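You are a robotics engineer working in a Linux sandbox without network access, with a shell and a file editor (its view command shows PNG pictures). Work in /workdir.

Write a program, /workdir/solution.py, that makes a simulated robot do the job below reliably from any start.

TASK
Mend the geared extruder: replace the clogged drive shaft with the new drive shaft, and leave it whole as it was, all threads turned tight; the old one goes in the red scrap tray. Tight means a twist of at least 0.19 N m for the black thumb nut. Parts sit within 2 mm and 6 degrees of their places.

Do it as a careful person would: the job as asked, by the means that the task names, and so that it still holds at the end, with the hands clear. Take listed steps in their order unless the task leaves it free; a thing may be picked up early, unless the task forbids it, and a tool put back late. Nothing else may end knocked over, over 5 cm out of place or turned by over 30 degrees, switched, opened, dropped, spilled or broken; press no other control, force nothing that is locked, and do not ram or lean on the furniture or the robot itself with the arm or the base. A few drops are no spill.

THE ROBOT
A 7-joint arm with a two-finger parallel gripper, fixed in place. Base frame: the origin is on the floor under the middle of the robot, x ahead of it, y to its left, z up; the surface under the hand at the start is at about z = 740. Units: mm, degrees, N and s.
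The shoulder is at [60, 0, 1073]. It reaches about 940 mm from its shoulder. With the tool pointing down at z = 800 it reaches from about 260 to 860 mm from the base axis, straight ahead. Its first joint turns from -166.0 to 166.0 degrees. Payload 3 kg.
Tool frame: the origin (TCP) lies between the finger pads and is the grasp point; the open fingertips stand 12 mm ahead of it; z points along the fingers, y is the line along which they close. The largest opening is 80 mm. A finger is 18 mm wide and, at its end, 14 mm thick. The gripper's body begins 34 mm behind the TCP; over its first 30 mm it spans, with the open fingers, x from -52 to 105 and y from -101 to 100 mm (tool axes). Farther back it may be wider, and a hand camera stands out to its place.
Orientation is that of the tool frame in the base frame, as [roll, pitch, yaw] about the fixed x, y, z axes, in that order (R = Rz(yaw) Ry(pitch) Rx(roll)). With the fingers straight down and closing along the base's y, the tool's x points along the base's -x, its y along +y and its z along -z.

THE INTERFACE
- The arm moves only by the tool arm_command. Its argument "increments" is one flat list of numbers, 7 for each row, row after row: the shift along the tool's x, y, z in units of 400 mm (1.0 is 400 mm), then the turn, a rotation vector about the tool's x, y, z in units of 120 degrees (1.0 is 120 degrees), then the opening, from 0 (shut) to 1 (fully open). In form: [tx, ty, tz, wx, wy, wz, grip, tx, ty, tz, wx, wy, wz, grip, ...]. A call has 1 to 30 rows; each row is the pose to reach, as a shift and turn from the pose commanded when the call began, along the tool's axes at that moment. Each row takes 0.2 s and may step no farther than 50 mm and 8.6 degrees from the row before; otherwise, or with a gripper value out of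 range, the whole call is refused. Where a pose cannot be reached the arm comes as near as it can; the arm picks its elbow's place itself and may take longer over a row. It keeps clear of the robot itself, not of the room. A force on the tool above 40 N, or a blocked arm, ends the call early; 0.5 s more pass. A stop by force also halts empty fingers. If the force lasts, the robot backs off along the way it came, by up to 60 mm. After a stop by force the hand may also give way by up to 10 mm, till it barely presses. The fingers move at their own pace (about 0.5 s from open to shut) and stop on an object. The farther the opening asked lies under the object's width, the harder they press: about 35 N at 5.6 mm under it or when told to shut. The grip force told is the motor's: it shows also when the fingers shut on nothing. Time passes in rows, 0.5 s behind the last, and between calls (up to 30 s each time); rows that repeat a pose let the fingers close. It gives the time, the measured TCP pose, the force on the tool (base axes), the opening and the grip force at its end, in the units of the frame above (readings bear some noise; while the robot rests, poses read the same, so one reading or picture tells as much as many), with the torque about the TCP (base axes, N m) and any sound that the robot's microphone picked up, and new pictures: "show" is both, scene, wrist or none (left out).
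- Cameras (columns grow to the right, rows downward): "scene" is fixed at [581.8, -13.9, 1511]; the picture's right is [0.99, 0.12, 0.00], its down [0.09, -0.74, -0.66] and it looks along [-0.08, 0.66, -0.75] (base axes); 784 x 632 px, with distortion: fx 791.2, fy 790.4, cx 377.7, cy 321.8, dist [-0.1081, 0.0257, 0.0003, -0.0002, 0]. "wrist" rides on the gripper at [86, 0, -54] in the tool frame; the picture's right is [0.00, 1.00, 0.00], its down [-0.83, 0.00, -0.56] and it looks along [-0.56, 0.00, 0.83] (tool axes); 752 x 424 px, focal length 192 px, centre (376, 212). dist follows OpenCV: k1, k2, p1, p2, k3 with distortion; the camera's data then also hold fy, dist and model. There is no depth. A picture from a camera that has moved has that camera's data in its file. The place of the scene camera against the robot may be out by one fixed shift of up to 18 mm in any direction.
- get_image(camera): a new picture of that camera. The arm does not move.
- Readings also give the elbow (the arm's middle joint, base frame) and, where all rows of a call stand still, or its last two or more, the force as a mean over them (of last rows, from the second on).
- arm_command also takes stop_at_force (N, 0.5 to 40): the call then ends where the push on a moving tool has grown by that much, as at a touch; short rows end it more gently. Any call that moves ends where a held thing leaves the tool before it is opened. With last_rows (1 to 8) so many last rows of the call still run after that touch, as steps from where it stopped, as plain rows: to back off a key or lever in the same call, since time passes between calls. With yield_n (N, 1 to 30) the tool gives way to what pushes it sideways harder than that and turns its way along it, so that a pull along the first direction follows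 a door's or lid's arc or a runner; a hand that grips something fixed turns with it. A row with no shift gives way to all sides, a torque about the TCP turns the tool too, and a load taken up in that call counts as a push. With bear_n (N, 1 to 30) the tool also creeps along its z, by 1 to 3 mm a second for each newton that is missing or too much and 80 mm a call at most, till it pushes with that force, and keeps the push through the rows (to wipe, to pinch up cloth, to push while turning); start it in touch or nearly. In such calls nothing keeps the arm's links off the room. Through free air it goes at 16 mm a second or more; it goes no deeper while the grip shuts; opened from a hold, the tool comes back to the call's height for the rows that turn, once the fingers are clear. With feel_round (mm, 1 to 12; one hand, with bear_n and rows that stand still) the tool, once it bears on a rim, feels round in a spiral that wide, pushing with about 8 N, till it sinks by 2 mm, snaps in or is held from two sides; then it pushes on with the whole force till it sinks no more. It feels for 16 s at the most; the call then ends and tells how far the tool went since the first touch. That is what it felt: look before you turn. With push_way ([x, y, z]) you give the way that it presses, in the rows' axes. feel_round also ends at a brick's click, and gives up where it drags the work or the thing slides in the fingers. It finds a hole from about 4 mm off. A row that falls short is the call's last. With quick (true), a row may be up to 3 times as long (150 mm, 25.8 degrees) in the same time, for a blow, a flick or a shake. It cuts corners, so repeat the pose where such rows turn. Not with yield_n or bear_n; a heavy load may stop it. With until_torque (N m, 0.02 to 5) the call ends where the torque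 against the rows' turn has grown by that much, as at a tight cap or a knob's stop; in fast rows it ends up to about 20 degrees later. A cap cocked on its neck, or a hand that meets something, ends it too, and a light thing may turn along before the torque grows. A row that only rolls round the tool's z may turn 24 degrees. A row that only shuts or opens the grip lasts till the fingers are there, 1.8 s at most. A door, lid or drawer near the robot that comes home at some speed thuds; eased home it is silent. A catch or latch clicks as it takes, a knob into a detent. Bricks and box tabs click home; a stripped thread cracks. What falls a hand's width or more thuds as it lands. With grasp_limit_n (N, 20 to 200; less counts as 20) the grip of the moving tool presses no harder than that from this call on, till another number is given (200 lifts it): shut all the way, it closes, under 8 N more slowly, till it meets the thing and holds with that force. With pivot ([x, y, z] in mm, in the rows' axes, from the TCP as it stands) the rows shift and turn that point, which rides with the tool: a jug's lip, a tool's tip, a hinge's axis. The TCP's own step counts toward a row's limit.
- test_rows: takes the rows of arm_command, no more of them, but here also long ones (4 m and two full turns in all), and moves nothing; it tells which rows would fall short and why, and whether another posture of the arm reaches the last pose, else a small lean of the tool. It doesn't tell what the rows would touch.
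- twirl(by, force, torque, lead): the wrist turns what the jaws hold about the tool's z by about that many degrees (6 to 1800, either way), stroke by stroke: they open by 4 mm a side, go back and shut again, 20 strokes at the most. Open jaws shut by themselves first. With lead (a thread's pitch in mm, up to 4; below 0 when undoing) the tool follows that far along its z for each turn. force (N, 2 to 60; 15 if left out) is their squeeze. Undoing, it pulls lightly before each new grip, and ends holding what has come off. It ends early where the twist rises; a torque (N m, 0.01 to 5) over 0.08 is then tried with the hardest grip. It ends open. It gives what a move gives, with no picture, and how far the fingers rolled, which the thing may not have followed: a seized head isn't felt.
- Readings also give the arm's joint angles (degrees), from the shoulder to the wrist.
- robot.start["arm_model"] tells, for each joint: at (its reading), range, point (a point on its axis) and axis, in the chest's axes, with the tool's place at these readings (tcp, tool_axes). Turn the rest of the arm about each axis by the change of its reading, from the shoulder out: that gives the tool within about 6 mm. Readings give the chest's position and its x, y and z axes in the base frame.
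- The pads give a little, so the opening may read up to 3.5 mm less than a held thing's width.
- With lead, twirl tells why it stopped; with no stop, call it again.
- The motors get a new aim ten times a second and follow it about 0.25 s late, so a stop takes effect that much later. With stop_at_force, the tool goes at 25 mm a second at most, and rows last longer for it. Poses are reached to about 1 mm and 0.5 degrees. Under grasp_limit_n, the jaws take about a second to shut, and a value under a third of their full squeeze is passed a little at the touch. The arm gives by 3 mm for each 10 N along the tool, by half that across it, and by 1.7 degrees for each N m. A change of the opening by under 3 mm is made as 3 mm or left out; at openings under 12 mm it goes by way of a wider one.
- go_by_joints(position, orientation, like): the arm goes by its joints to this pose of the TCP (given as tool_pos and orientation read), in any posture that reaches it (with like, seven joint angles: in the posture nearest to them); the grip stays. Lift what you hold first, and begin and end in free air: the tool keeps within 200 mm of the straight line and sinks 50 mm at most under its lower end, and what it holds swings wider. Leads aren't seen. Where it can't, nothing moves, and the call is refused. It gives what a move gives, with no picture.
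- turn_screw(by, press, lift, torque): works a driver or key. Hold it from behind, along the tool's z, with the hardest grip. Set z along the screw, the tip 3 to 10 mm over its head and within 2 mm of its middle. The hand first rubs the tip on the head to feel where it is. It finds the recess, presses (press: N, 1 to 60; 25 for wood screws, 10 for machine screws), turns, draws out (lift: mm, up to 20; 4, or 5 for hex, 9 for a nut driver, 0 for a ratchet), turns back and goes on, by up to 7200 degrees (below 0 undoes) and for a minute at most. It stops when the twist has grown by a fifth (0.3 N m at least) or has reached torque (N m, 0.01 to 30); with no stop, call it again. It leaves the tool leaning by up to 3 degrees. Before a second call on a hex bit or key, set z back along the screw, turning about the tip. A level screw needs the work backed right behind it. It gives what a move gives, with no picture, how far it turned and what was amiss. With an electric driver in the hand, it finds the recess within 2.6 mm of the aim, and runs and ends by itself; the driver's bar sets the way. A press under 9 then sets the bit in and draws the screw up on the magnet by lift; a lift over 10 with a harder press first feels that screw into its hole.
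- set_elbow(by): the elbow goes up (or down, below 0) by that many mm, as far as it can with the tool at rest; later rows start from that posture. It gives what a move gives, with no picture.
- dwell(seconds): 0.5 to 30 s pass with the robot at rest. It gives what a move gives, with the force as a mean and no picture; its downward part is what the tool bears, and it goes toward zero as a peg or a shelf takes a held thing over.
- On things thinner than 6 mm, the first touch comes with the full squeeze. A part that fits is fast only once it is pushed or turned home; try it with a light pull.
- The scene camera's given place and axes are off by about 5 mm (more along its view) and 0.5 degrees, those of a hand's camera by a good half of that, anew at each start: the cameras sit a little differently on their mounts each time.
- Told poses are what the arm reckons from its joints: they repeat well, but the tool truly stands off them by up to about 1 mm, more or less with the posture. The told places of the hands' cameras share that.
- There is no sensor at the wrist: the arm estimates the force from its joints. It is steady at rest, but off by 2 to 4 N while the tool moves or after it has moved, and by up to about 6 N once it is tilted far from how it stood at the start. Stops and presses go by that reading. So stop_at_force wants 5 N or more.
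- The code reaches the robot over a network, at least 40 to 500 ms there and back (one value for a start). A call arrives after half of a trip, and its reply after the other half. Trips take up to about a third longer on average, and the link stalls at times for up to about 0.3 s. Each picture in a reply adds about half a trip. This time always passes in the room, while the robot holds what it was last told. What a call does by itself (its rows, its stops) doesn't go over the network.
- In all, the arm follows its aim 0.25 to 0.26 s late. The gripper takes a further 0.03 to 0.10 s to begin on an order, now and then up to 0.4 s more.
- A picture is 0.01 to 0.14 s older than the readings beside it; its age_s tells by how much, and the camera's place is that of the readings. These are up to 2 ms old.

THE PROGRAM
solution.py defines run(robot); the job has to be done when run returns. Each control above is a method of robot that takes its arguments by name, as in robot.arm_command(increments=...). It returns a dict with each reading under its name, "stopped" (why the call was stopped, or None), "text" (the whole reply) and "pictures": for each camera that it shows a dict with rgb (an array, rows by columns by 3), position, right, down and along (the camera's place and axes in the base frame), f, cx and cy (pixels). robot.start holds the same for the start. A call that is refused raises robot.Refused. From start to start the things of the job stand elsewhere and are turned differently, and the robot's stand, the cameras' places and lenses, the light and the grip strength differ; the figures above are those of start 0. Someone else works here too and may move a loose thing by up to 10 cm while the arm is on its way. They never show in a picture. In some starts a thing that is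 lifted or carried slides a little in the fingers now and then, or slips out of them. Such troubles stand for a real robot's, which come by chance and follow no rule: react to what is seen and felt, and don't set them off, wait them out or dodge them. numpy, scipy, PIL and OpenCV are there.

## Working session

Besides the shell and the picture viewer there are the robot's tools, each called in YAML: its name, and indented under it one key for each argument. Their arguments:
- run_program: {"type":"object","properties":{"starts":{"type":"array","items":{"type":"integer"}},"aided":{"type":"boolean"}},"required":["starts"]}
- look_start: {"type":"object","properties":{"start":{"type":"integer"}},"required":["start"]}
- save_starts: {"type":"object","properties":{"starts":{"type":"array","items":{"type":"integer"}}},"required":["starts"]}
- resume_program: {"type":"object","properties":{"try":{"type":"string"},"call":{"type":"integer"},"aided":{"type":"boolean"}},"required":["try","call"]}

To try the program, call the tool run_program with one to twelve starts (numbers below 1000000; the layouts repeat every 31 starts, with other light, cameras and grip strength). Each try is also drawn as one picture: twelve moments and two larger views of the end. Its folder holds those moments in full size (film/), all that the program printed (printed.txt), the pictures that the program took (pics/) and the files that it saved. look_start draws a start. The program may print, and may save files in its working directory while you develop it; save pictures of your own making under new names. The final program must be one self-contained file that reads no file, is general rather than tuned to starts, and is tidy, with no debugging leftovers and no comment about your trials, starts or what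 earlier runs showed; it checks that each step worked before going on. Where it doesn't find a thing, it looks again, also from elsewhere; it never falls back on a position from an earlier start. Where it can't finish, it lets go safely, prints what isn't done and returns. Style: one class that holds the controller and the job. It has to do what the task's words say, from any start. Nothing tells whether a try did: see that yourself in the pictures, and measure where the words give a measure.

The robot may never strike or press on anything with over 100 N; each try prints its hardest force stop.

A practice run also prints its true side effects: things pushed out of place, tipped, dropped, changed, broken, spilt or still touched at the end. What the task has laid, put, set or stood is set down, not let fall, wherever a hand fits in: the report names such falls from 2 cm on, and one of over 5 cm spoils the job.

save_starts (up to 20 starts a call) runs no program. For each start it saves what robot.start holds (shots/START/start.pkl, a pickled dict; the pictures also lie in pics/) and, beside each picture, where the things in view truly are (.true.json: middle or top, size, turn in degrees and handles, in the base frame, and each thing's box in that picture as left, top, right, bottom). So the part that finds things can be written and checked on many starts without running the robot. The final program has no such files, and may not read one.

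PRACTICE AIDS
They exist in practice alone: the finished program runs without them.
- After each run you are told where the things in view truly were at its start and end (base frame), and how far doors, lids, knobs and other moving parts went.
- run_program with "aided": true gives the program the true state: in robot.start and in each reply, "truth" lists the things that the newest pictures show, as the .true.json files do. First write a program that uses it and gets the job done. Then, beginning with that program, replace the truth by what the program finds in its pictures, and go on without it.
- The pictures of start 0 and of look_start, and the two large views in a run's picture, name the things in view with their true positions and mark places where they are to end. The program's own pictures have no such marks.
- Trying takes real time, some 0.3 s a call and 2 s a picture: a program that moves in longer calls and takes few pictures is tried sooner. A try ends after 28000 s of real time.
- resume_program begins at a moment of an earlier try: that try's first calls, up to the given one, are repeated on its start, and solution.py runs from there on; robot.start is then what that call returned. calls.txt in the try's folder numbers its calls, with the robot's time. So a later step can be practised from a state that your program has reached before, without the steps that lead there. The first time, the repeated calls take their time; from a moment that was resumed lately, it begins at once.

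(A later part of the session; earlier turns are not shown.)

```bash
cd /workdir; cat src/c_see.py src/d_move.py
```

```text
    # ------------------------------------------------------------ pictures

    def view(self, picture, tool=None):
        """A picture with its camera, split into brightness and three colour channels."""
        told = np.eye(4)
        told[:3] = np.transpose([picture[key] for key in ("right", "down", "along", "position")])
        rgb = cv2.GaussianBlur(picture["rgb"].astype(np.float32), (0, 0), 0.6)
        logs = np.log(rgb + 8)
        sample = logs[::4, ::4].reshape(-1, 3)
        logs -= np.median(sample - sample.mean(1, keepdims=True), 0) + np.median(sample)
        r, g, b = cv2.split(logs)
        colours = cv2.merge([logs.max(2),
                             np.clip(np.minimum(r, g) - b - np.maximum(g - r, 0), 0.1, 0.7),
                             np.clip(g - np.maximum(r, b), 0.05, 0.5),
                             np.clip(r - np.maximum(g, b), 0.35, 1.0)])
        return SimpleNamespace(
            told=told, tool=tool, rgb=rgb, colours=colours, slopes={}, dist=picture.get("dist"),
            focus=np.array([picture["f"], picture.get("fy", picture["f"])]),
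            centre=np.array([picture["cx"], picture["cy"]]) - 0.5,
            size=np.array(rgb.shape[1::-1]),
            blocks=[] if tool is None else placed(fingers(round(self.opening)), tool).solids)

    def look(self, camera="wrist"):
        picture = self.robot.get_image(camera=camera)["pictures"][camera]
        return self.view(picture, self.tool if camera == "wrist" else None)

    def camera(self, view, mount=None):
        """The camera's pose. The wrist camera's is corrected by how it really sits on the hand."""
        if view.tool is None:
            return view.told
        mount = self.mount if mount is None else mount
        return shift(*view.tool[:3, :3] @ mount[:3]) @ view.told @ turn(*mount[3:])

    def project(self, view, points, mount=None):
        camera = self.camera(view, mount)
        local = (points - camera[:3, 3]) @ camera[:3, :3]
        xy = local[..., :2] / np.maximum(local[..., 2:], 1)
        if view.dist is not None:
            square = np.minimum((xy * xy).sum(-1, keepdims=True), 1)
            xy = xy * (1 + view.dist[0] * square + view.dist[1] * square ** 2)
        return xy * view.focus + view.centre

    def outline(self, form, pose, view, others, finest):
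        """The edges that should show, without detail of under so many pixels.

        Gives their points, outward normals in the picture, channels and contrasts.
        """
        thing, eye = placed(form, pose), self.camera(view)[:3, 3]
        edges = thing.edges
        rays, at = eye - edges[:, :3], self.project(view, edges[:, :3])
        first, second = ((rays * edges[:, i:i + 3]).sum(1) > 0 for i in (6, 9))
        edges = edges[np.where(edges[:, 14] > 0, first, first != second)
                      & (edges[:, 15] * view.focus[0] > finest * norm(rays, axis=1))
                      & ((at > 2) & (at < view.size - 3)).all(1)]
        edges = edges[~hidden(edges[:, :3], eye, [*thing.solids, *view.blocks, *others])]
        points = edges[:, :3]
        outward = edges[:, 9:12] + edges[:, 6:9] * (1 - edges[:, 14:15])
        along, out = (self.project(view, points + 0.1 * way) - self.project(view, points)
                      for way in (edges[:, 3:6], outward))
        normals = along[:, ::-1] * [1, -1] / np.maximum(norm(along, axis=1, keepdims=True), 1e-9)
        normals *= np.sign((normals * out).sum(1, keepdims=True))
        return points, normals, edges[:, 12].astype(int), edges[:, 13]

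    @staticmethod
    def pixels(view, at):
        """The row and column indices of these places in a picture."""
        at = np.clip(np.rint(at), 0, view.size - 1).astype(int)
        return at[..., 1], at[..., 0]

    def agreement(self, view, at, normals, channels, contrasts, blur):
        """How well the picture's edges at these places lie as expected, from 0 to 1."""
        if blur not in view.slopes:
            smooth = cv2.GaussianBlur(view.colours, (0, 0), blur)
            slope = np.stack([np.gradient(smooth, axis=1), np.gradient(smooth, axis=0)], -1)
            steepest = norm(slope, axis=-1).argmax(-1)[..., None, None]
            slope = np.concatenate([slope, np.take_along_axis(slope, steepest, 2)], 2)
            slope /= np.sqrt((slope ** 2).sum(-1, keepdims=True) + (0.04 / (blur + 0.5)) ** 2)
            slope[[0, -1]] = slope[:, [0, -1]] = 0
            view.slopes[blur] = slope
        fall = -(view.slopes[blur][(*self.pixels(view, at), channels)] * normals).sum(-1)
        return np.where(contrasts == 0, np.abs(fall), np.maximum(fall * contrasts, 0)) ** 4

    def tinted(self, form, pose, offsets, view):
        """For each shift of a pose, whether the picture has the thing's colour there."""
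        if not len(form.spots):
            return np.ones(len(offsets), bool)
        channels, wanted = form.spots[:, 3].astype(int), form.spots[:, 4] > 0
        at = self.project(view, apply(pose, form.spots[:, :3]) + offsets[:, None])
        values = view.colours[(*self.pixels(view, at), channels)]
        shows = np.where(channels == LIGHT, values < -0.3, values > np.array([0, 0.2, 0.12, 0.5])[channels])
        shows &= ((at > 0) & (at < view.size)).all(-1)
        return (shows[:, wanted].mean(1) > 0.3) & (shows[:, ~wanted].sum(1) < 3)

    def search(self, form, poses, offsets, view, others, blur):
        """Try each pose at each shift. Gives the best of every 40 mm tile, best first."""
        tiles = np.unique(np.rint(offsets / 40), axis=0, return_inverse=True)[1].ravel()
        found = []
        for pose in poses:
            likely = self.tinted(form, pose, offsets, view)
            for tile in np.unique(tiles[likely]):
                group = offsets[likely & (tiles == tile)]
                middle = group.mean(0)
                edges = self.outline(form, shift(*middle) @ pose, view, others, 6 * blur)
                points, *looks = (column[::len(column) // 120 + 1] for column in edges)
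                at = self.project(view, points + (group - middle)[:, None])
                worth = self.agreement(view, at, *looks, blur).sum(1) / (len(points) + 10)
                found.append((worth.max(), shift(*group[worth.argmax()]) @ pose))
        return [pose for _, pose in sorted(found, key=lambda item: -item[0])]

    def matches(self, form, pose, view, others, reach):
        """Pair the expected edge points with the picture's edges within so many pixels.

        Gives the points in the thing's frame, their normals, where they are seen, weights and channels.
        """
        points, normals, *looks = self.outline(form, pose, view, others, 1.4 * reach)
        if not len(points):
            return points, normals, normals, np.zeros(0), looks[0]
        steps = np.arange(-reach - 1, reach + 1.01, 0.5)
        expected = self.project(view, points)
        at = expected + steps[:, None, None] * normals
        profile = cv2.remap(view.rgb, at.astype(np.float32), None, cv2.INTER_CUBIC,
                            borderMode=cv2.BORDER_REPLICATE)
        rise = norm(profile[2:] - profile[:-2], axis=2)
        agree = self.agreement(view, at[2:-2], normals, *looks, 0.7)
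        agree *= (rise[1:-1] >= rise[2:]) & (rise[1:-1] > rise[:-2]) & (agree > 0.15)
        best = (agree * np.sqrt(rise[1:-1]) * np.exp(-0.5 * (steps[2:-2, None] / reach) ** 2)).argmax(0)
        each = np.arange(len(points))
        a, b, c = (rise[best + i, each] for i in range(3))
        off = steps[best + 2] + np.clip(0.25 * (a - c) / np.minimum(a - 2 * b + c, -1e-6), -0.5, 0.5)
        seen = expected + off[:, None] * normals
        return apply(inv(pose), points), normals, seen, agree[best, each], looks[0]

    def fit(self, form, pose, views, others, slack, axes=None, reaches=(4, 2.5, 1.5)):
        """Bring a thing's edges onto those in the pictures. Gives a score from 0 to 1 and the pose.

        slack: how far the pose may be off along and about the axes (six values), and optionally
            how far the wrist camera's mount may be (six more), which is then corrected too
        """
        axes = shift(*pose[:3, 3]) if axes is None else axes
        slack, start, mount = np.r_[slack, np.zeros(12 - len(slack))], pose, self.mount

        def unpack(guess):
            change = np.zeros(12)
            change[slack > 0] = guess * slack[slack > 0]
            moved = axes @ shift(*change[:3]) @ turn(*change[3:6]) @ inv(axes) @ start
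            return moved, mount + change[6:]

        def misses(guess):
            moved, fitted = unpack(guess)
            return np.concatenate([((self.project(view, apply(moved, points), fitted) - seen) * normals).sum(1)
                                   for view, (points, normals, seen, *_) in zip(views, pairs)])

        def cost(guess):
            scaled = weights * misses(guess) / (reach / 4)
            return np.r_[reach / 4 * np.sign(scaled) * np.sqrt(np.log1p(scaled ** 2)), 0.7 * guess]

        guess = np.zeros(np.count_nonzero(slack))
        for reach in reaches:
            pairs = [self.matches(form, pose, view, others, reach) for view in views]
            weights, channels = (np.concatenate([pair[i] for pair in pairs]) for i in (3, 4))
            guess = least_squares(cost, guess, max_nfev=15).x
            pose, self.mount = unpack(guess)
        counts = np.bincount(channels, minlength=1)
        scores = np.bincount(channels, weights * np.exp(-misses(guess) ** 2), 1) / (counts + 5)
        return (gmean(scores[counts > 4] + 0.01) if counts.max() > 20 else 0.0), pose

    # ------------------------------------------------------------ moving

    def note(self, reply):
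        """Keep the readings of a reply, and notice when the held part is gone."""
        self.tool = shift(*reply["tool_pos"])
        self.tool[:3, :3] = Rotation.from_euler("xyz", reply["orientation"], degrees=True).as_matrix()
        self.opening, self.stopped = reply["opening"], reply["stopped"] or ""
        if self.held:
            part = self.held
            part.pose = self.tool @ inv(self.grip)
            if "left the tool" in self.stopped or self.opening < part.width / 3:
                self.held = None
                raise InterruptedError(f"the {part.name} slipped out of the fingers")

    def order(self, control, aim=None, **arguments):
        """Call a control. The next rows start from its aim, or from where it ended short of that."""
        reply = getattr(self.robot, control)(**arguments)
        try:
            self.note(reply)
        finally:
            reached = aim is not None and not self.stopped and "out of reach" not in reply["text"]
            self.aim = aim if reached else self.tool
        return reply

    def rows(self, poses):
        steps = [inv(self.aim) @ pose for pose in poses]
        return [float(value) for step in steps
                for value in (*step[:3, 3] / 400, *rotvec(step) / 120, self.jaws / 80)]

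    def azimuth(self, pose):
        return bearing(pose[:3, 3] - self.shoulder)

    def roll(self, pose):
        """About how the arm's last joint stands with the tool at this pose."""
        return wrap(self.azimuth(pose) - bearing(pose[:2, 1]) + 135) - 45

    def path(self, start, goal, step):
        """Poses along the straight line, turning the way round that the last joint allows."""
        swing = wrap(self.azimuth(goal) - self.azimuth(start)) - self.roll(goal) + self.roll(start)
        tilt = rotvec(inv(start) @ turn(z=-swing) @ goal)
        line = goal[:3, 3] - start[:3, 3]
        count = int(max(norm(line) / step, (abs(swing) + norm(tilt)) / 7.5)) + 1
        poses = []
        for share in np.arange(1, count + 1) / count:
            poses.append(turn(z=swing * share) @ start @ turn(*tilt * share))
            poses[-1][:3, 3] = start[:3, 3] + line * share
        return poses

    def follow(self, goal, step, **options):
        """Go straight toward a pose until it is reached or the arm stops short of it."""
        poses = self.path(self.aim, goal, step)
        for first in range(0, len(poses), 22):
            rows = poses[first:first + 22]
            self.order("arm_command", rows[-1], increments=self.rows(rows + rows[-1:]), **options)
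            if self.aim is not rows[-1]:
                return

    def move(self, goal):
        """Go straight to a pose through free air."""
        if np.allclose(goal, self.aim, atol=1e-3):
            return
        self.follow(goal, 25 if self.held else 40)
        if self.stopped or norm(self.tool[:3, 3] - goal[:3, 3]) > 4:
            raise InterruptedError(self.stopped or "the arm fell short of a pose")

    def lower(self, goal, force=7):
        """Go down gently as far as a pose or a touch. Gives how far above the pose it ended."""
        self.follow(goal, 3, stop_at_force=force)
        return self.tool[2, 3] - goal[2, 3]

    def rise(self, height):
        self.move(shift(z=height) @ self.aim)

    def set_jaws(self, opening):
        self.jaws = opening
        self.order("arm_command", self.aim, increments=self.rows([self.aim] * 3))

    def release(self):
        part, self.held = self.held, None
        self.set_jaws(part.width + SPARE_OPENING)

    # ------------------------------------------------------------ planning

    def surroundings(self, without=None):
        """The extruder and the loose things where they were last seen, but for the held one."""
        return join(placed(BODY, self.frame),
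                    *[placed(thing.form, thing.pose) for thing in self.things
                      if thing.pose is not None and thing is not without and thing is not self.held])

    def is_free(self, tool, others, opening, margin, room=0.0):
        """Whether the hand keeps a margin to everything, and the held part this much room."""
        mine = placed(hand(round(opening), margin), tool)
        if (gap(apply(inv(self.frame), mine.skin), BOUNDS) < 0
                or gap(mine.skin, others.solids) < 0 or gap(others.skin, mine.solids) < 0):
            return False
        if not (self.held and room):
            return True
        load = placed(self.held.form, tool @ inv(self.grip))
        return gap(load.skin, others.solids) > room and gap(others.skin, load.solids) > room

    def in_reach(self, tool):
        """Whether the wrist is neither too far out nor too near, nor turned to the end."""
        wrist = tool[:3, 3] - 210 * tool[:3, 2] - self.shoulder
        along = wrist @ tool[:3, 2]
        across = norm(wrist - along * tool[:3, 2])
        return 290 < np.hypot(along, across - 88) + 88 < 790 and -196 < self.roll(tool) < 105

    def choose(self, options, opening, target=None, room=0.0):
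        """The best of some tool poses, each given with a cost, that is in reach and has room."""
        others, now = self.surroundings(target), self.roll(self.tool)
        ranked = [(cost + lean(pose @ DOWN) / 2 + abs(self.roll(pose)) / 15
                   + abs(self.roll(pose) - now) / 20 + 50 / margin, margin, pose)
                  for cost, pose in options if self.in_reach(pose) for margin in (10, 5, 2)]
        for _, margin, pose in sorted(ranked, key=lambda item: item[0]):
            if self.is_free(pose, others, opening, margin, room):
                return pose
        raise RuntimeError("no pose of the hand is both in reach and clear")

    def clear_height(self, poses, others):
        """By how much these poses have to be raised to pass over everything."""
        sway = 0.1 * norm(self.held.form.skin - self.grip[:3, 3], axis=1).max() if self.held else 0
        height = 0
        for pose in poses:
            while height < 200 and not self.is_free(shift(z=height) @ pose, others,
                                                    self.opening, 5, 5 + sway):
                height += 5
        return height

    def travel(self, goal):
        """Go up, across and down to a pose, no higher than is needed."""
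        level = max(self.aim[2, 3], goal[2, 3])
        start, end = (shift(z=level - pose[2, 3]) @ pose for pose in (self.aim, goal))
        over = shift(z=self.clear_height([start] + self.path(start, end, 12), self.surroundings()))
        for pose in (over @ start, over @ end, goal):
            self.move(pose)

    def upright(self, x, y, z, yaw=0):
        """The tool pointing down at a place in the extruder's frame, its camera to the front."""
        return self.frame @ shift(x, y, z) @ turn(z=90 + yaw) @ DOWN

    def outward(self, azimuth, radius, height):
        """The tool pointing down at a place round the shoulder, its camera to the robot."""
        return shift(*self.shoulder[:2]) @ turn(z=azimuth) @ shift(radius, 0, height) @ DOWN

    def swing(self, goal, like):
        """Go to a pose by the joints, in a posture like this one. False if that is refused."""
        try:
            self.order("go_by_joints", position=goal[:3, 3].tolist(), like=[float(q) for q in like],
                       orientation=Rotation.from_matrix(goal[:3, :3]).as_euler("xyz", True).tolist())
        except self.robot.Refused:
            return False
        return True

    def unhook(self):
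        """Get the forearm out from behind the stand's mast: swing back, fold, turn and unfold."""
        behind = (self.azimuth(self.tool) + more for more in (20, 35, 50, 65))
        if not any(self.swing(self.outward(azimuth, 400, 1100),
                              [min(azimuth, 160), -30, max(azimuth - 160, 0), 140, 0, 65, 0])
                   for azimuth in behind):
            raise RuntimeError("the arm can't leave its posture")
        fold = [(400, 1100), (380, 1250), (300, 1350), (200, 1380), (130, 1380), (90, 1380)]
        stops = [(170, *fold[0])] + [(180, *place) for place in fold]
        stops += [(azimuth, *fold[-1]) for azimuth in range(160, 79, -20)]
        for stop in stops + [(80, 200, 1380), (80, 300, 1300), (80, 400, 1100)]:
            self.follow(self.outward(*stop), 40)

    def swing_to(self, goal):
        """Go to a pose high over the table and take the ordinary posture, elbow up."""
        like = [self.azimuth(goal), 0, 0, 110, 0, 70, 0]
        if not self.swing(goal, like):
            self.unhook()
            if not self.swing(goal, like):
                raise RuntimeError("the arm can't get to the extruder")
```

```bash
cd /workdir; cat src/e_find.py src/f_job.py
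```

```text
    # ------------------------------------------------------------ finding things

    def spot_extruder(self, view):
        """Look for the whole extruder anywhere in reach. Gives its frame, or None."""
        cells = grid(np.arange(-900, 960, 4), np.arange(-900, 900, 4), [TABLE_HEIGHT])
        cells = cells[np.abs(norm((cells - self.shoulder)[:, :2], axis=1) - 600) < 300]
        found = self.search(WHOLE, [turn(z=yaw) for yaw in range(0, 360, 8)], cells, view, [], 2)
        fits = [self.fit(WHOLE, pose @ turn(z=flip), [view], [], (8, 8, 8, 1, 1, 4), reaches=(6, 4, 2.5, 1.5))
                for pose in found[:5] for flip in (0, 180)]
        score, pose = max(fits, key=lambda item: item[0], default=(0, None))
        if score > 0.35:
            return shift(*pose[:2, 3], TABLE_HEIGHT) @ turn(z=bearing(pose[:2, 0]))
        return None

    def find_extruder(self):
        """Find the extruder with the scene camera, or else by looking round with the hand's."""
        self.frame = self.spot_extruder(self.view(self.robot.start["pictures"]["scene"]))
        first = self.azimuth(self.tool)
        azimuths = sorted(range(-120, 121, 40), key=lambda azimuth: abs(azimuth - first))
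        for azimuth, camera in product(azimuths, ("wrist", "scene")):
            if self.frame is not None:
                return
            self.swing_to(self.outward(azimuth, 520, TABLE_HEIGHT + 310))
            self.frame = self.spot_extruder(self.look(camera))
        raise RuntimeError("the extruder isn't to be seen")

    def measure_extruder(self):
        """Fix the extruder's frame and the wrist camera's mount from several views and a touch."""
        self.swing_to(self.upright(0, -170, 260))
        self.move(self.upright(0, -170, 190))
        views = [self.look()]
        near = grid(np.arange(-45, 45, 2.5), np.arange(-45, 45, 2.5))
        found = self.search(WHOLE, [self.frame @ turn(z=yaw) for yaw in (-3, 0, 3)], near, views[0], [], 1.5)
        if not found:
            raise RuntimeError("the hand's camera doesn't see the extruder")
        self.frame = self.fit(WHOLE, found[0], views, [], (5, 5, 0, 0, 0, 3))[1]
        for place in ((20, 0, 125, -85), (-20, 0, 125, 85), (0, 20, 125)):
            self.move(self.upright(*place))
            views.append(self.look())
        self.frame = self.fit(WHOLE, self.frame, views, [], (5, 5, 0, 0, 0, 3, 3, 3, 10, 0.5, 0.5, 0.5),
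                              reaches=(10, 6, 4, 2.5))[1]
        self.jaws = self.gear.width + SPARE_OPENING
        self.move(self.upright(0, 0, 110))
        on_disc = self.upright(0, 0, 79.4)
        self.frame = shift(z=self.lower(shift(z=-15) @ on_disc) - 15) @ self.frame
        if not self.stopped:
            raise RuntimeError("the fingers don't feel the big gear")
        self.rise(HOVER)
        score, self.frame = self.fit(WHOLE, self.frame, views, [], (3, 3, 0, 0, 0, 2, 3, 3, 10, 0.5, 0.5, 0.5),
                                     reaches=(6, 4, 2.5, 1.5))
        if score < 0.4:
            raise RuntimeError("the pictures of the extruder don't agree")
        for part in (self.gear, *self.nuts, self.cover, self.old):
            part.pose = self.frame @ part.seat
        for thing in (self.tray, self.new):
            score, pose = max((self.spot(thing, view) for view in views), key=lambda item: item[0])
            thing.pose = pose if score > 0.2 else None
            if score < 0.5:
                self.seek(thing)

    def best_fit(self, thing, poses, view):
        """Refine some guesses of a thing's pose. Gives the score and the pose of the best."""
        others, fits = self.surroundings(thing).solids, [(0, None)]
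        for pose in poses:
            slack = (2, 2, 0, 0, 0, 4 * bool(thing.period)) if lean(pose) < 1 else (2, 2, 0.3, 2, 2, 4)
            fits.append(self.fit(thing.form, pose, [view], others, slack))
        return max(fits, key=lambda item: item[0])

    def confirm(self, thing, view):
        """Whether a thing is within a few mm of where it was thought to be; refines its pose."""
        yaws = range(-16, 15, 4) if thing.period else [0]
        found = self.search(thing.form, [thing.pose @ turn(z=yaw) for yaw in yaws],
                            grid(range(-7, 8), range(-7, 8)), view, self.surroundings(thing).solids, 1)
        score, pose = self.best_fit(thing, [thing.pose] + found[:3], view)
        if score > 0.3:
            thing.pose = pose
        return score > 0.3

    def spot(self, thing, view):
        """The score and pose of the best match of a thing anywhere on the table in this picture."""
        cells = grid(np.arange(*BENCH[:2], 2.5), np.arange(*BENCH[2:], 2.5)) @ self.frame[:3, :3].T
        cells = cells[norm(cells + self.frame[:3, 3] - self.camera(view)[:3, 3], axis=1) < 380]
        poses = [turn(z=yaw) for yaw in range(0, thing.period or 1, 6)]
        poses += [turn(z=yaw) @ rest for rest in thing.rests for yaw in range(0, 360, 8)]
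        others = self.surroundings(thing).solids
        found = self.search(thing.form, [self.frame @ pose for pose in poses], cells, view, others, 1.5)
        middle = thing.form.skin.mean(0, keepdims=True)
        found = [pose for pose in found[:40] if gap(apply(pose, middle), others) > 2]
        return self.best_fit(thing, found[:8], view)

    def seek(self, thing):
        """Look for a thing from above: where it last was, then from all round the extruder."""
        places = [(0, -100), (0, 110), (-170, -80), (170, -80), (-170, 90), (170, 90), (0, -240)]
        if thing.pose is not None:
            places.insert(0, (inv(self.frame) @ thing.pose)[:2, 3])
        for x, y in places:
            options = [(abs(back) / 3, self.upright(x, y - back, 150) @ turn(y=tilt))
                       for back in range(-90, 181, 30) for tilt in (0, -15)]
            self.travel(self.choose(options, self.opening))
            score, pose = self.spot(thing, self.look())
            if score > 0.38:
                thing.pose = pose
                return
        raise RuntimeError(f"the {thing.name} isn't to be seen")

    def check_grip(self):
        """See how the held part sits in the fingers: it may have slid or turned between them."""
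        part, view = self.held, self.look()
        offsets = grid(range(-4, 5), [0], range(-8, 21)) @ self.tool[:3, :3].T
        turned = [self.tool @ turn(y=pitch) @ inv(self.grip) @ turn(z=yaw) for pitch in range(-24, 25, 4)
                  for yaw in (range(0, 30, 6) if part.form is NUT else [0])]
        guesses = [part.pose] + self.search(part.form, turned, offsets, view, [], 1)[:4]
        slack = (0.5, 0.2, 2, 0.3, 2, 0.2 if part is self.cover else 3)
        fits = [self.fit(part.form, pose, [view], [], slack, self.tool) for pose in guesses]
        score, pose = max(fits, key=lambda item: item[0] + 0.04 * (item is fits[0]))
        if score > 0.25:
            part.pose, self.grip = pose, inv(pose) @ self.tool

    # ------------------------------------------------------------ handling a part

    def approach(self, thing, plan):
        """Hover over a tool pose that is planned from a thing's place, and see that it is there."""
        for _ in range(4):
            goal, before = plan(), thing.pose
            self.travel(shift(z=HOVER) @ goal)
            if self.confirm(thing, self.look()):
                moved = (thing.pose - before)[:3, 3]
                goal = shift(*moved) @ goal if thing.period < 180 else thing.pose @ inv(before) @ goal
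                self.move(shift(z=HOVER) @ goal)
                return goal
            self.seek(thing)
        raise InterruptedError(f"the {thing.name} wasn't where it had been seen")

    def reach_for(self, part):
        """Bring the open fingers round a part. Gives how they will hold it."""
        self.jaws = part.width + SPARE_OPENING
        goal = self.approach(part, lambda: self.choose(
            [(cost, part.pose @ hold) for cost, hold in part.holds], self.jaws, part))
        if self.lower(goal) > 3:
            self.rise(HOVER)
            raise InterruptedError(f"the fingers met something over the {part.name}")
        x, _, z = (inv(goal) @ self.tool)[:3, 3]
        return inv(part.pose) @ goal @ shift(x, 0, z)

    def on_stud(self, nut):
        return norm((inv(self.frame @ nut.seat) @ nut.pose)[:2, 3]) < 4

    def pick(self, part):
        """Grip a part; a nut on its stud is unscrewed first."""
        grip = self.reach_for(part)
        off = (inv(self.frame) @ part.pose - part.seat)[:3, 3]
        if norm(off) < 1.5:
            part.seat[:3, 3] += off
        if part.form is NUT and self.on_stud(part):
            self.unscrew(part)
        self.set_jaws(0)
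        if abs(self.opening - part.width + 1) > 2.5:
            self.set_jaws(part.width + SPARE_OPENING)
            self.rise(HOVER)
            raise InterruptedError(f"the fingers didn't close on the {part.name}")
        self.held, self.grip = part, grip
        part.pose = self.tool @ inv(grip)

    def unscrew(self, nut):
        for _ in range(6):
            self.order("twirl", by=-1800, force=30, lead=-1)
            if "come off" in self.stopped or "hold nothing" in self.stopped:
                return
        raise RuntimeError(f"the {nut.name} doesn't come off")

    def put_down(self, goal):
        """Lower the held part until it stands, and let go of it."""
        if self.lower(shift(z=-6) @ goal) > 22:
            self.rise(HOVER)
            raise InterruptedError(f"the {self.held.name} met something on its way down")
        self.release()
        self.rise(HOVER)

    def park(self, part):
        """Set the held part on a clear spot of the table in front of the extruder."""
        here = inv(self.frame) @ part.pose
        options = [(norm(place - here[:3, 3] * (1, 1, 0)) / 3,
                    self.frame @ shift(*place) @ turn(z=yaw) @ self.grip)
                   for place in grid(range(-180, 181, 20), range(-240, -89, 15))
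                   for yaw in bearing(here[:2, 0]) + np.arange(0, 360, 30)]
        goal = self.choose(options, part.width + SPARE_OPENING, room=28)
        pose = goal @ inv(self.grip)
        self.travel(shift(z=HOVER) @ goal)
        self.check_grip()
        self.move(shift(z=15) @ pose @ self.grip)
        self.put_down(pose @ self.grip)
        part.pose = pose

    def ways_into_tray(self):
        """Tool poses that bring the held shaft onto the tray's floor, the flatter the better."""
        square = turn(z=90 - bearing(self.grip[:2, 1]))
        options = []
        for slant, way, spin in product((90, 75, 60, 45, 35, 0), (70, 90, 110, 250, 270, 290), (0, 180)):
            pose = turn(z=way) @ shift(x=-32 * bool(slant)) @ turn(y=slant) @ turn(z=spin) @ square
            pose = shift(z=4 - apply(pose, OLD_SHAFT.skin)[:, 2].min()) @ pose
            tool = self.tray.pose @ pose @ self.grip
            if lean(tool @ DOWN) < 47:
                options.append((90 - slant + abs(wrap(way - 90, 180)) / 4, tool))
        return options

    def in_tray(self, shaft):
        ends = apply(inv(self.tray.pose) @ shaft.pose, [(0, 0, 0), (0, 0, 69)])
        return (np.abs(ends[:, :2]) < (41, 61)).all()

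    def scrap(self, shaft):
        """Lay the held shaft in the tray."""
        opening = shaft.width + SPARE_OPENING
        goal = self.approach(self.tray, lambda: self.choose(self.ways_into_tray(), opening))
        pose = goal @ inv(self.grip)
        self.check_grip()
        self.move(shift(z=HOVER) @ pose @ self.grip)
        self.put_down(pose @ self.grip)
        self.seek(shaft)
        if not self.in_tray(shaft):
            raise InterruptedError(f"the {shaft.name} isn't in the tray")

    def present(self, part, height):
        """Bring the held part over its seat. Gives the pose that it is to have at this height."""
        seat = self.frame @ shift(z=height) @ part.seat
        options = [(0, seat @ turn(z=yaw) @ self.grip) for yaw in range(0, 360, part.period or 15)]
        goal = self.choose(options, part.width + SPARE_OPENING)
        self.travel(shift(z=self.clear_height([goal], self.surroundings())) @ goal)
        return goal @ inv(self.grip)

    def slide_on(self, pose, depth, sure):
        """From this depth above a pose, lower the held part. True if it came as near as is sure."""
        self.move(shift(z=depth) @ pose @ self.grip)
        goal = shift(z=-1.5) @ pose @ self.grip
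        return self.lower(goal) - 1.5 < sure

    def insert(self, part, height, depth):
        """Put the held part on or into its seat, which it enters by so many mm."""
        pose = self.present(part, height)
        for x, y in ((0, 0), (0, 0), *circle(1.3, corners=6), *circle(2.5, corners=10)):
            self.check_grip()
            self.move(shift(x, y, self.held.pose[2, 3] - pose[2, 3]) @ pose @ self.grip)
            if self.slide_on(shift(x, y) @ pose, depth + 5, 2):
                return
            self.rise(pose[2, 3] + depth + 8 - part.pose[2, 3])
        raise RuntimeError(f"the {part.name} doesn't go to its seat")

    def leave_seated(self, part, height=0):
        """Let go of the held part and see that it sits where it should."""
        self.release()
        self.rise(HOVER)
        seat = self.frame @ shift(z=height) @ part.seat
        part.pose = seat @ turn(z=bearing((inv(seat) @ part.pose)[:2, 0]))
        if not self.confirm(part, self.look()) or norm((part.pose - seat)[:2, 3]) > 2.5:
            raise InterruptedError(f"the {part.name} doesn't sit right")

    def fit_shaft(self, shaft):
        self.insert(shaft, 0, 9)
        self.leave_seated(shaft)

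    def fit_cover(self, cover):
        self.insert(cover, 0, 39)
        self.leave_seated(cover)

    def fit_nut(self, nut):
        self.insert(nut, 6, 5)
        self.leave_seated(nut, 6)

    def fit_gear(self, gear):
        """Find the turn at which the gear takes the shaft's hexagon, then mesh it with the pinion."""
        pose = self.present(gear, 0)
        yaws = (0, 8.6, 17.1, 25.7, -25.7, -17.1, -8.6)
        for (x, y), yaw in product(((0, 0), (0, 0), *circle(1.3, corners=5)), yaws):
            if not yaw:
                self.check_grip()
            if self.slide_on(shift(x, y, 19) @ pose @ turn(z=yaw), 14, 2):
                break
            self.rise(pose[2, 3] + 34 - gear.pose[2, 3])
        else:
            raise RuntimeError("the big gear doesn't go onto the shaft")
        if not any(self.slide_on(shift(x, y) @ pose @ turn(z=yaw), 14, 2) for yaw in (0, 2.3, -2.3, 4.6, -4.6)):
            raise RuntimeError("the big gear doesn't mesh")
        self.leave_seated(gear)

    def tighten(self, nut):
        """Run a nut down its stud until it stands at the twist asked for."""
        self.reach_for(nut)
        for _ in range(8):
            reply = self.order("twirl", by=1800, force=30, lead=1, torque=TIGHT_TWIST)
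            rolled = float(re.search(r"fingers rolled: (\S+)", reply["text"])[1])
            if "torque asked for" in self.stopped and rolled < 45:
                break
        else:
            raise RuntimeError(f"the {nut.name} doesn't get tight")
        self.jaws = nut.width + SPARE_OPENING
        self.rise(HOVER)
        nut.pose = seat = self.frame @ nut.seat
        if not self.confirm(nut, self.look()) or norm((nut.pose - seat)[:2, 3]) > 1.5:
            raise InterruptedError(f"the {nut.name} hasn't come down onto the cover")

    # ------------------------------------------------------------ the job

    def carry(self, part, deliver):
        """Pick a part and hand it to a step. After a mishap, find it and do so again."""
        for _ in range(7):
            try:
                if not self.held:
                    self.pick(part)
                return deliver(part)
            except InterruptedError as mishap:
                print(f"Trying again: {mishap}.")
                if not self.held:
                    self.set_jaws(part.width + SPARE_OPENING)
                    self.seek(part)
        raise RuntimeError(f"the {part.name} can't be brought to its place")

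    def steps(self):
        """The job as a list of what is to be done and how."""
        taken_off = [self.gear, *self.nuts, self.cover]
        steps = [("find the extruder", self.find_extruder), ("measure it", self.measure_extruder)]
        steps += [(f"take off the {part.name}", self.carry, part, self.park) for part in taken_off]
        steps += [("scrap the clogged drive shaft", self.carry, self.old, self.scrap),
                  ("put in the new drive shaft", self.carry, self.new, self.fit_shaft),
                  ("put on the bearing cover", self.carry, self.cover, self.fit_cover)]
        for nut in self.nuts:
            steps += [(f"put on the {nut.name}", self.carry, nut, self.fit_nut),
                      (f"tighten the {nut.name}", self.tighten, nut)]
        return steps + [("put on the big gear", self.carry, self.gear, self.fit_gear)]

    def withdraw(self):
        """Set down what is still held and take the hand away."""
        if self.held:
            with suppress(InterruptedError, RuntimeError):
                self.park(self.held)
        with suppress(InterruptedError):
            if self.held:
                self.lower(shift(z=-150) @ self.tool)
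                self.release()
        with suppress(InterruptedError):
            self.rise(max(0, TABLE_HEIGHT + 200 - self.tool[2, 3]))

    def run(self):
        to_do = self.steps()
        try:
            while to_do:
                _, step, *arguments = to_do[0]
                step(*arguments)
                to_do.pop(0)
            print("The extruder is mended.")
        except (InterruptedError, RuntimeError, self.robot.Refused) as trouble:
            print(f"Giving up: {trouble}. Not done: {'; '.join(step[0] for step in to_do)}.")
        self.withdraw()


def run(robot):
    ExtruderMender(robot).run()
```

```bash
cd /workdir; cat dev/t0.py; cat dev/hook.py; cat dev/ed.py; cat build.sh; cat dev/lg; ls dev; ls runs 2>/dev/null | tail
```

```text
import pickle,json,glob,time,sys
exec(''.join(open(f).read() for f in sorted(glob.glob('/workdir/src/[a-f]_*.py'))))
np.set_printoptions(suppress=True,precision=2,linewidth=170)
class Fake:
    class Refused(Exception): pass
def records(run):
    f=open(f'/workdir/runs/{run}/rec.pkl','rb'); out=[]
    while True:
        try: out.append(pickle.load(f))
        except EOFError: return out
def setup(run):
    """a mender with the frame and mount of that try, and its wrist views by call number"""
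    rec=records(run); r=Fake(); r.start=rec[0][2]; m=ExtruderMender(r); views={}
    log=open(f'/workdir/runs/{run}/log.txt').read(); k=re.search(r'FRAME \[(.*?)\] (\S+) \[(.*?)\]',log)
    if k: m.frame=shift(*map(float,k[1].split()))@turn(z=float(k[2])); m.mount=np.array(k[3].split(),float)
    for i,(name,kw,o) in enumerate(rec):
        if isinstance(o,str) or name=='test_rows': continue
        if name=='get_image':
            if 'wrist' in o['pictures']:
                v=views[i]=m.view(o['pictures']['wrist'],m.tool); v.truth=o.get('truth'); v.opening=m.opening
        else: m.note(o)
    return m,views
def truth(m,v,key):
    return [(apply(inv(m.frame),t.get('centre',t.get('top'))).round(1),round(wrap(t['yaw']-bearing(m.frame[:2,0]))),t.get('tilt')) for t in v.truth if key in t['name']]
def draw(s,items,view,scale=4,pad=15,others=(),dots=True):
    pts=[(s.project(view,s.outline(t,T,view,others,2)[0])) for t,T in items]; A=np.vstack(pts)
    if not len(A): return np.zeros((9,9,3),'u1')
    lo=np.maximum(A.min(0).astype(int)-pad,0); hi=np.minimum(A.max(0).astype(int)+pad,view.rgb.shape[1::-1])
    im=cv2.resize((255*(view.rgb[lo[1]:hi[1],lo[0]:hi[0]].clip(0,255)/255)**.6).astype('u1'),None,fx=scale,fy=scale,interpolation=cv2.INTER_CUBIC)
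    if dots:
      for p in (A-lo+.5)*scale-.5: cv2.circle(im,tuple(np.rint(p).astype(int)),1,(255,0,255),-1)
    return im
def sheet(ims,out='/tmp/a.png',W=1400):
    rows=[];row=[];w=0
    for im in ims:
        im=im[:,:W]
        if w+im.shape[1]>W and row: rows.append(row);row=[];w=0
        row.append(im);w+=im.shape[1]
    rows.append(row); R=[]
    for row in rows:
        h=max(i.shape[0] for i in row); r=np.hstack([cv2.copyMakeBorder(i,0,h-i.shape[0],0,0,0) for i in row]); R.append(cv2.copyMakeBorder(r,0,0,0,W-r.shape[1],0))
    cv2.imwrite(out,np.vstack(R)[...,::-1])


# ---- development only
import pickle, time, traceback, sys
class Rec:
    def __init__(s, robot):
        s.r = robot; s.start = robot.start; s.Refused = robot.Refused; s.n = 0; s.truth = {}; s.t = 0
        s.log = open('log.txt', 'w'); s.f = open('rec.pkl', 'wb'); pickle.dump(('start', {}, robot.start), s.f); s.see(robot.start)
    def see(s, o):
        s.t = o.get('time_s', s.t)
        if o.get('truth'): s.truth = o['truth']
    def say(s, *a): print(f'{s.n} t{s.t:.0f}', *a, file=s.log, flush=True)
    def __getattr__(s, name):
        def call(**kw):
            s.n += 1
            try: o = getattr(s.r, name)(**kw)
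            except s.Refused as e:
                pickle.dump((name, kw, str(e)), s.f); s.say(name, 'REFUSED', str(e)[:200]); raise
            pickle.dump((name, kw, o), s.f); s.f.flush(); s.see(o)
            if name == 'test_rows': s.say(name, o['text'][:300])
            elif name != 'get_image':
                m = s.m; p = np.array(o['tool_pos']); p = apply(inv(m.frame), p) if m.frame is not None else p
                s.say('  ', sys._getframe(3).f_code.co_name + '>' + sys._getframe(2).f_code.co_name, name[:5], p.round(1), 'q7', o['joint angles'][6], 'F', o['contact_force'], 'op', o['opening'],
                      re.sub('stopped in (row \\d+): the force on the tool changed.*', r'TOUCH', o['stopped'] or '')[:60], [l[-70:] for l in o['text'].split('\n') if l.startswith(('out of', 'fingers rolled', 'sound', 'heard', 'felt'))] or '')
            return o
        return call
def _wrap():
    C = ExtruderMender
    def rel(s, T): 
        L = inv(s.frame) @ T; return f'{L[:3,3].round(1)} yaw {bearing(L[:2,0]):.1f} lean {lean(L):.1f}'
    def true(s, th):
        key = {'big': 'big white', 'lef': 'thumb nut', 'rig': 'thumb nut', 'bea': 'cover', 'clo': 'clogged', 'new': 'new drive', 'scr': 'tray'}[th.name[:3]]
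        h = {'big': 12.5, 'lef': 7.5, 'rig': 7.5, 'bea': 5, 'clo': 34.5, 'new': 34.5, 'scr': 27}[th.name[:3]]
        c = [t for t in s.robot.truth if key in t['name']]
        if not c or th.pose is None: return ''
        me = apply(th.pose, [0, 0, h]); t = min(c, key=lambda t: norm(me - t.get('centre', t.get('top'))))
        return f"err {((me - t.get('centre', t.get('top'))) @ s.frame[:3,:3]).round(1)} true yaw {wrap(t['yaw'] - bearing(s.frame[:2,0])):.0f} tilt {t.get('tilt')}"
    fit, adopt, grip, carry, meas = C.fit, C.best_fit, C.check_grip, C.carry, C.measure_extruder
    def fit2(s, *a, **k):
        r = fit(s, *a, **k); s.sc.append(round(float(r[0]), 2)); return r
    def adopt2(s, th, *a):
        s.sc = []; r = adopt(s, th, *a)
        s.robot.say(sys._getframe(1).f_code.co_name.upper(), th.name, s.sc, *((rel(s, r[1]), true(s, SimpleNamespace(name=th.name, pose=r[1]))) if r[1] is not None else ())); return r
    def grip2(s):
        s.sc = []; g = s.grip; grip(s); d = inv(s.grip) @ g
        s.robot.say('GRIP', s.held.name, s.sc, 'moved', d[:3, 3].round(1), rotvec(d).round(1), true(s, s.held))
    def carry2(s, p, d):
        s.robot.say('CARRY', p.name, d.__name__); return carry(s, p, d)
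    def meas2(s):
        meas(s); s.robot.say('FRAME', s.frame[:3, 3].round(2), round(bearing(s.frame[:2, 0]), 2), s.mount.round(2))
    C.fit, C.best_fit, C.check_grip, C.carry, C.measure_extruder, C.sc = fit2, adopt2, grip2, carry2, meas2, []
_wrap()
def run(robot):
    np.set_printoptions(suppress=True)
    r = Rec(robot); r.m = ExtruderMender(r)
    try: EXPERIMENT(r.m, r) if 'EXPERIMENT' in globals() else r.m.run()
    except Exception: print(traceback.format_exc()[-900:])
    print('t', r.t, 'calls', r.n, 'cpu', round(time.process_time()))
def sub(f,a,b,n=1):
    s=open(f).read(); assert a in s,(f,a); open(f,'w').write(s.replace(a,b) if n==0 else s.replace(a,b,n))
def between(f,a,b,new):
    s=open(f).read(); i=s.index(a); j=s.index(b,i) if b else len(s); open(f,'w').write(s[:i]+new+s[j:])
A,B,C,D,E,F=['/workdir/src/'+x+'.py' for x in('a_geometry','b_parts','c_see','d_move','e_find','f_job')]
H='/workdir/dev/hook.py'
#!/bin/bash
# build.sh            -> the final file;  build.sh dev [experiment.py] -> with the logging hook
cd /workdir; cat src/[a-f]_*.py > solution.py
if [ "$1" = dev ]; then cat dev/hook.py >> solution.py; [ -n "$2" ] && cat "$2" >> solution.py; fi
python3 -m py_compile solution.py && wc -l solution.py
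#!/bin/bash
grep -v "move>follow\|set_jaws" /workdir/runs/$1/log.txt | sed 's/ arm_c//; s/  */ /g; s/lower>follow/low/; s/drive shaft/shaft/; s/thumb nut/nut/; s/the twist at the wrist rose to the torque asked for/TORQUE/; s/fingers rolled/rolled/' | cut -c1-${2:-160}
__pycache__
base.py
cal.pkl
ed.py
geo.py
hook.py
lg
m1.py
m2.py
m3.py
m4.py
mast_exp.py
show.py
t0.py
t1.py
t2.py
t3.py
t4.py
t5.py
t6.py
t7.py
unhook_exp.py
vlib.py
024_start19
025_start11
025_start42
026_start42
027_start0
027_start16
028_start0
028_start1
028_start13
028_start16
```

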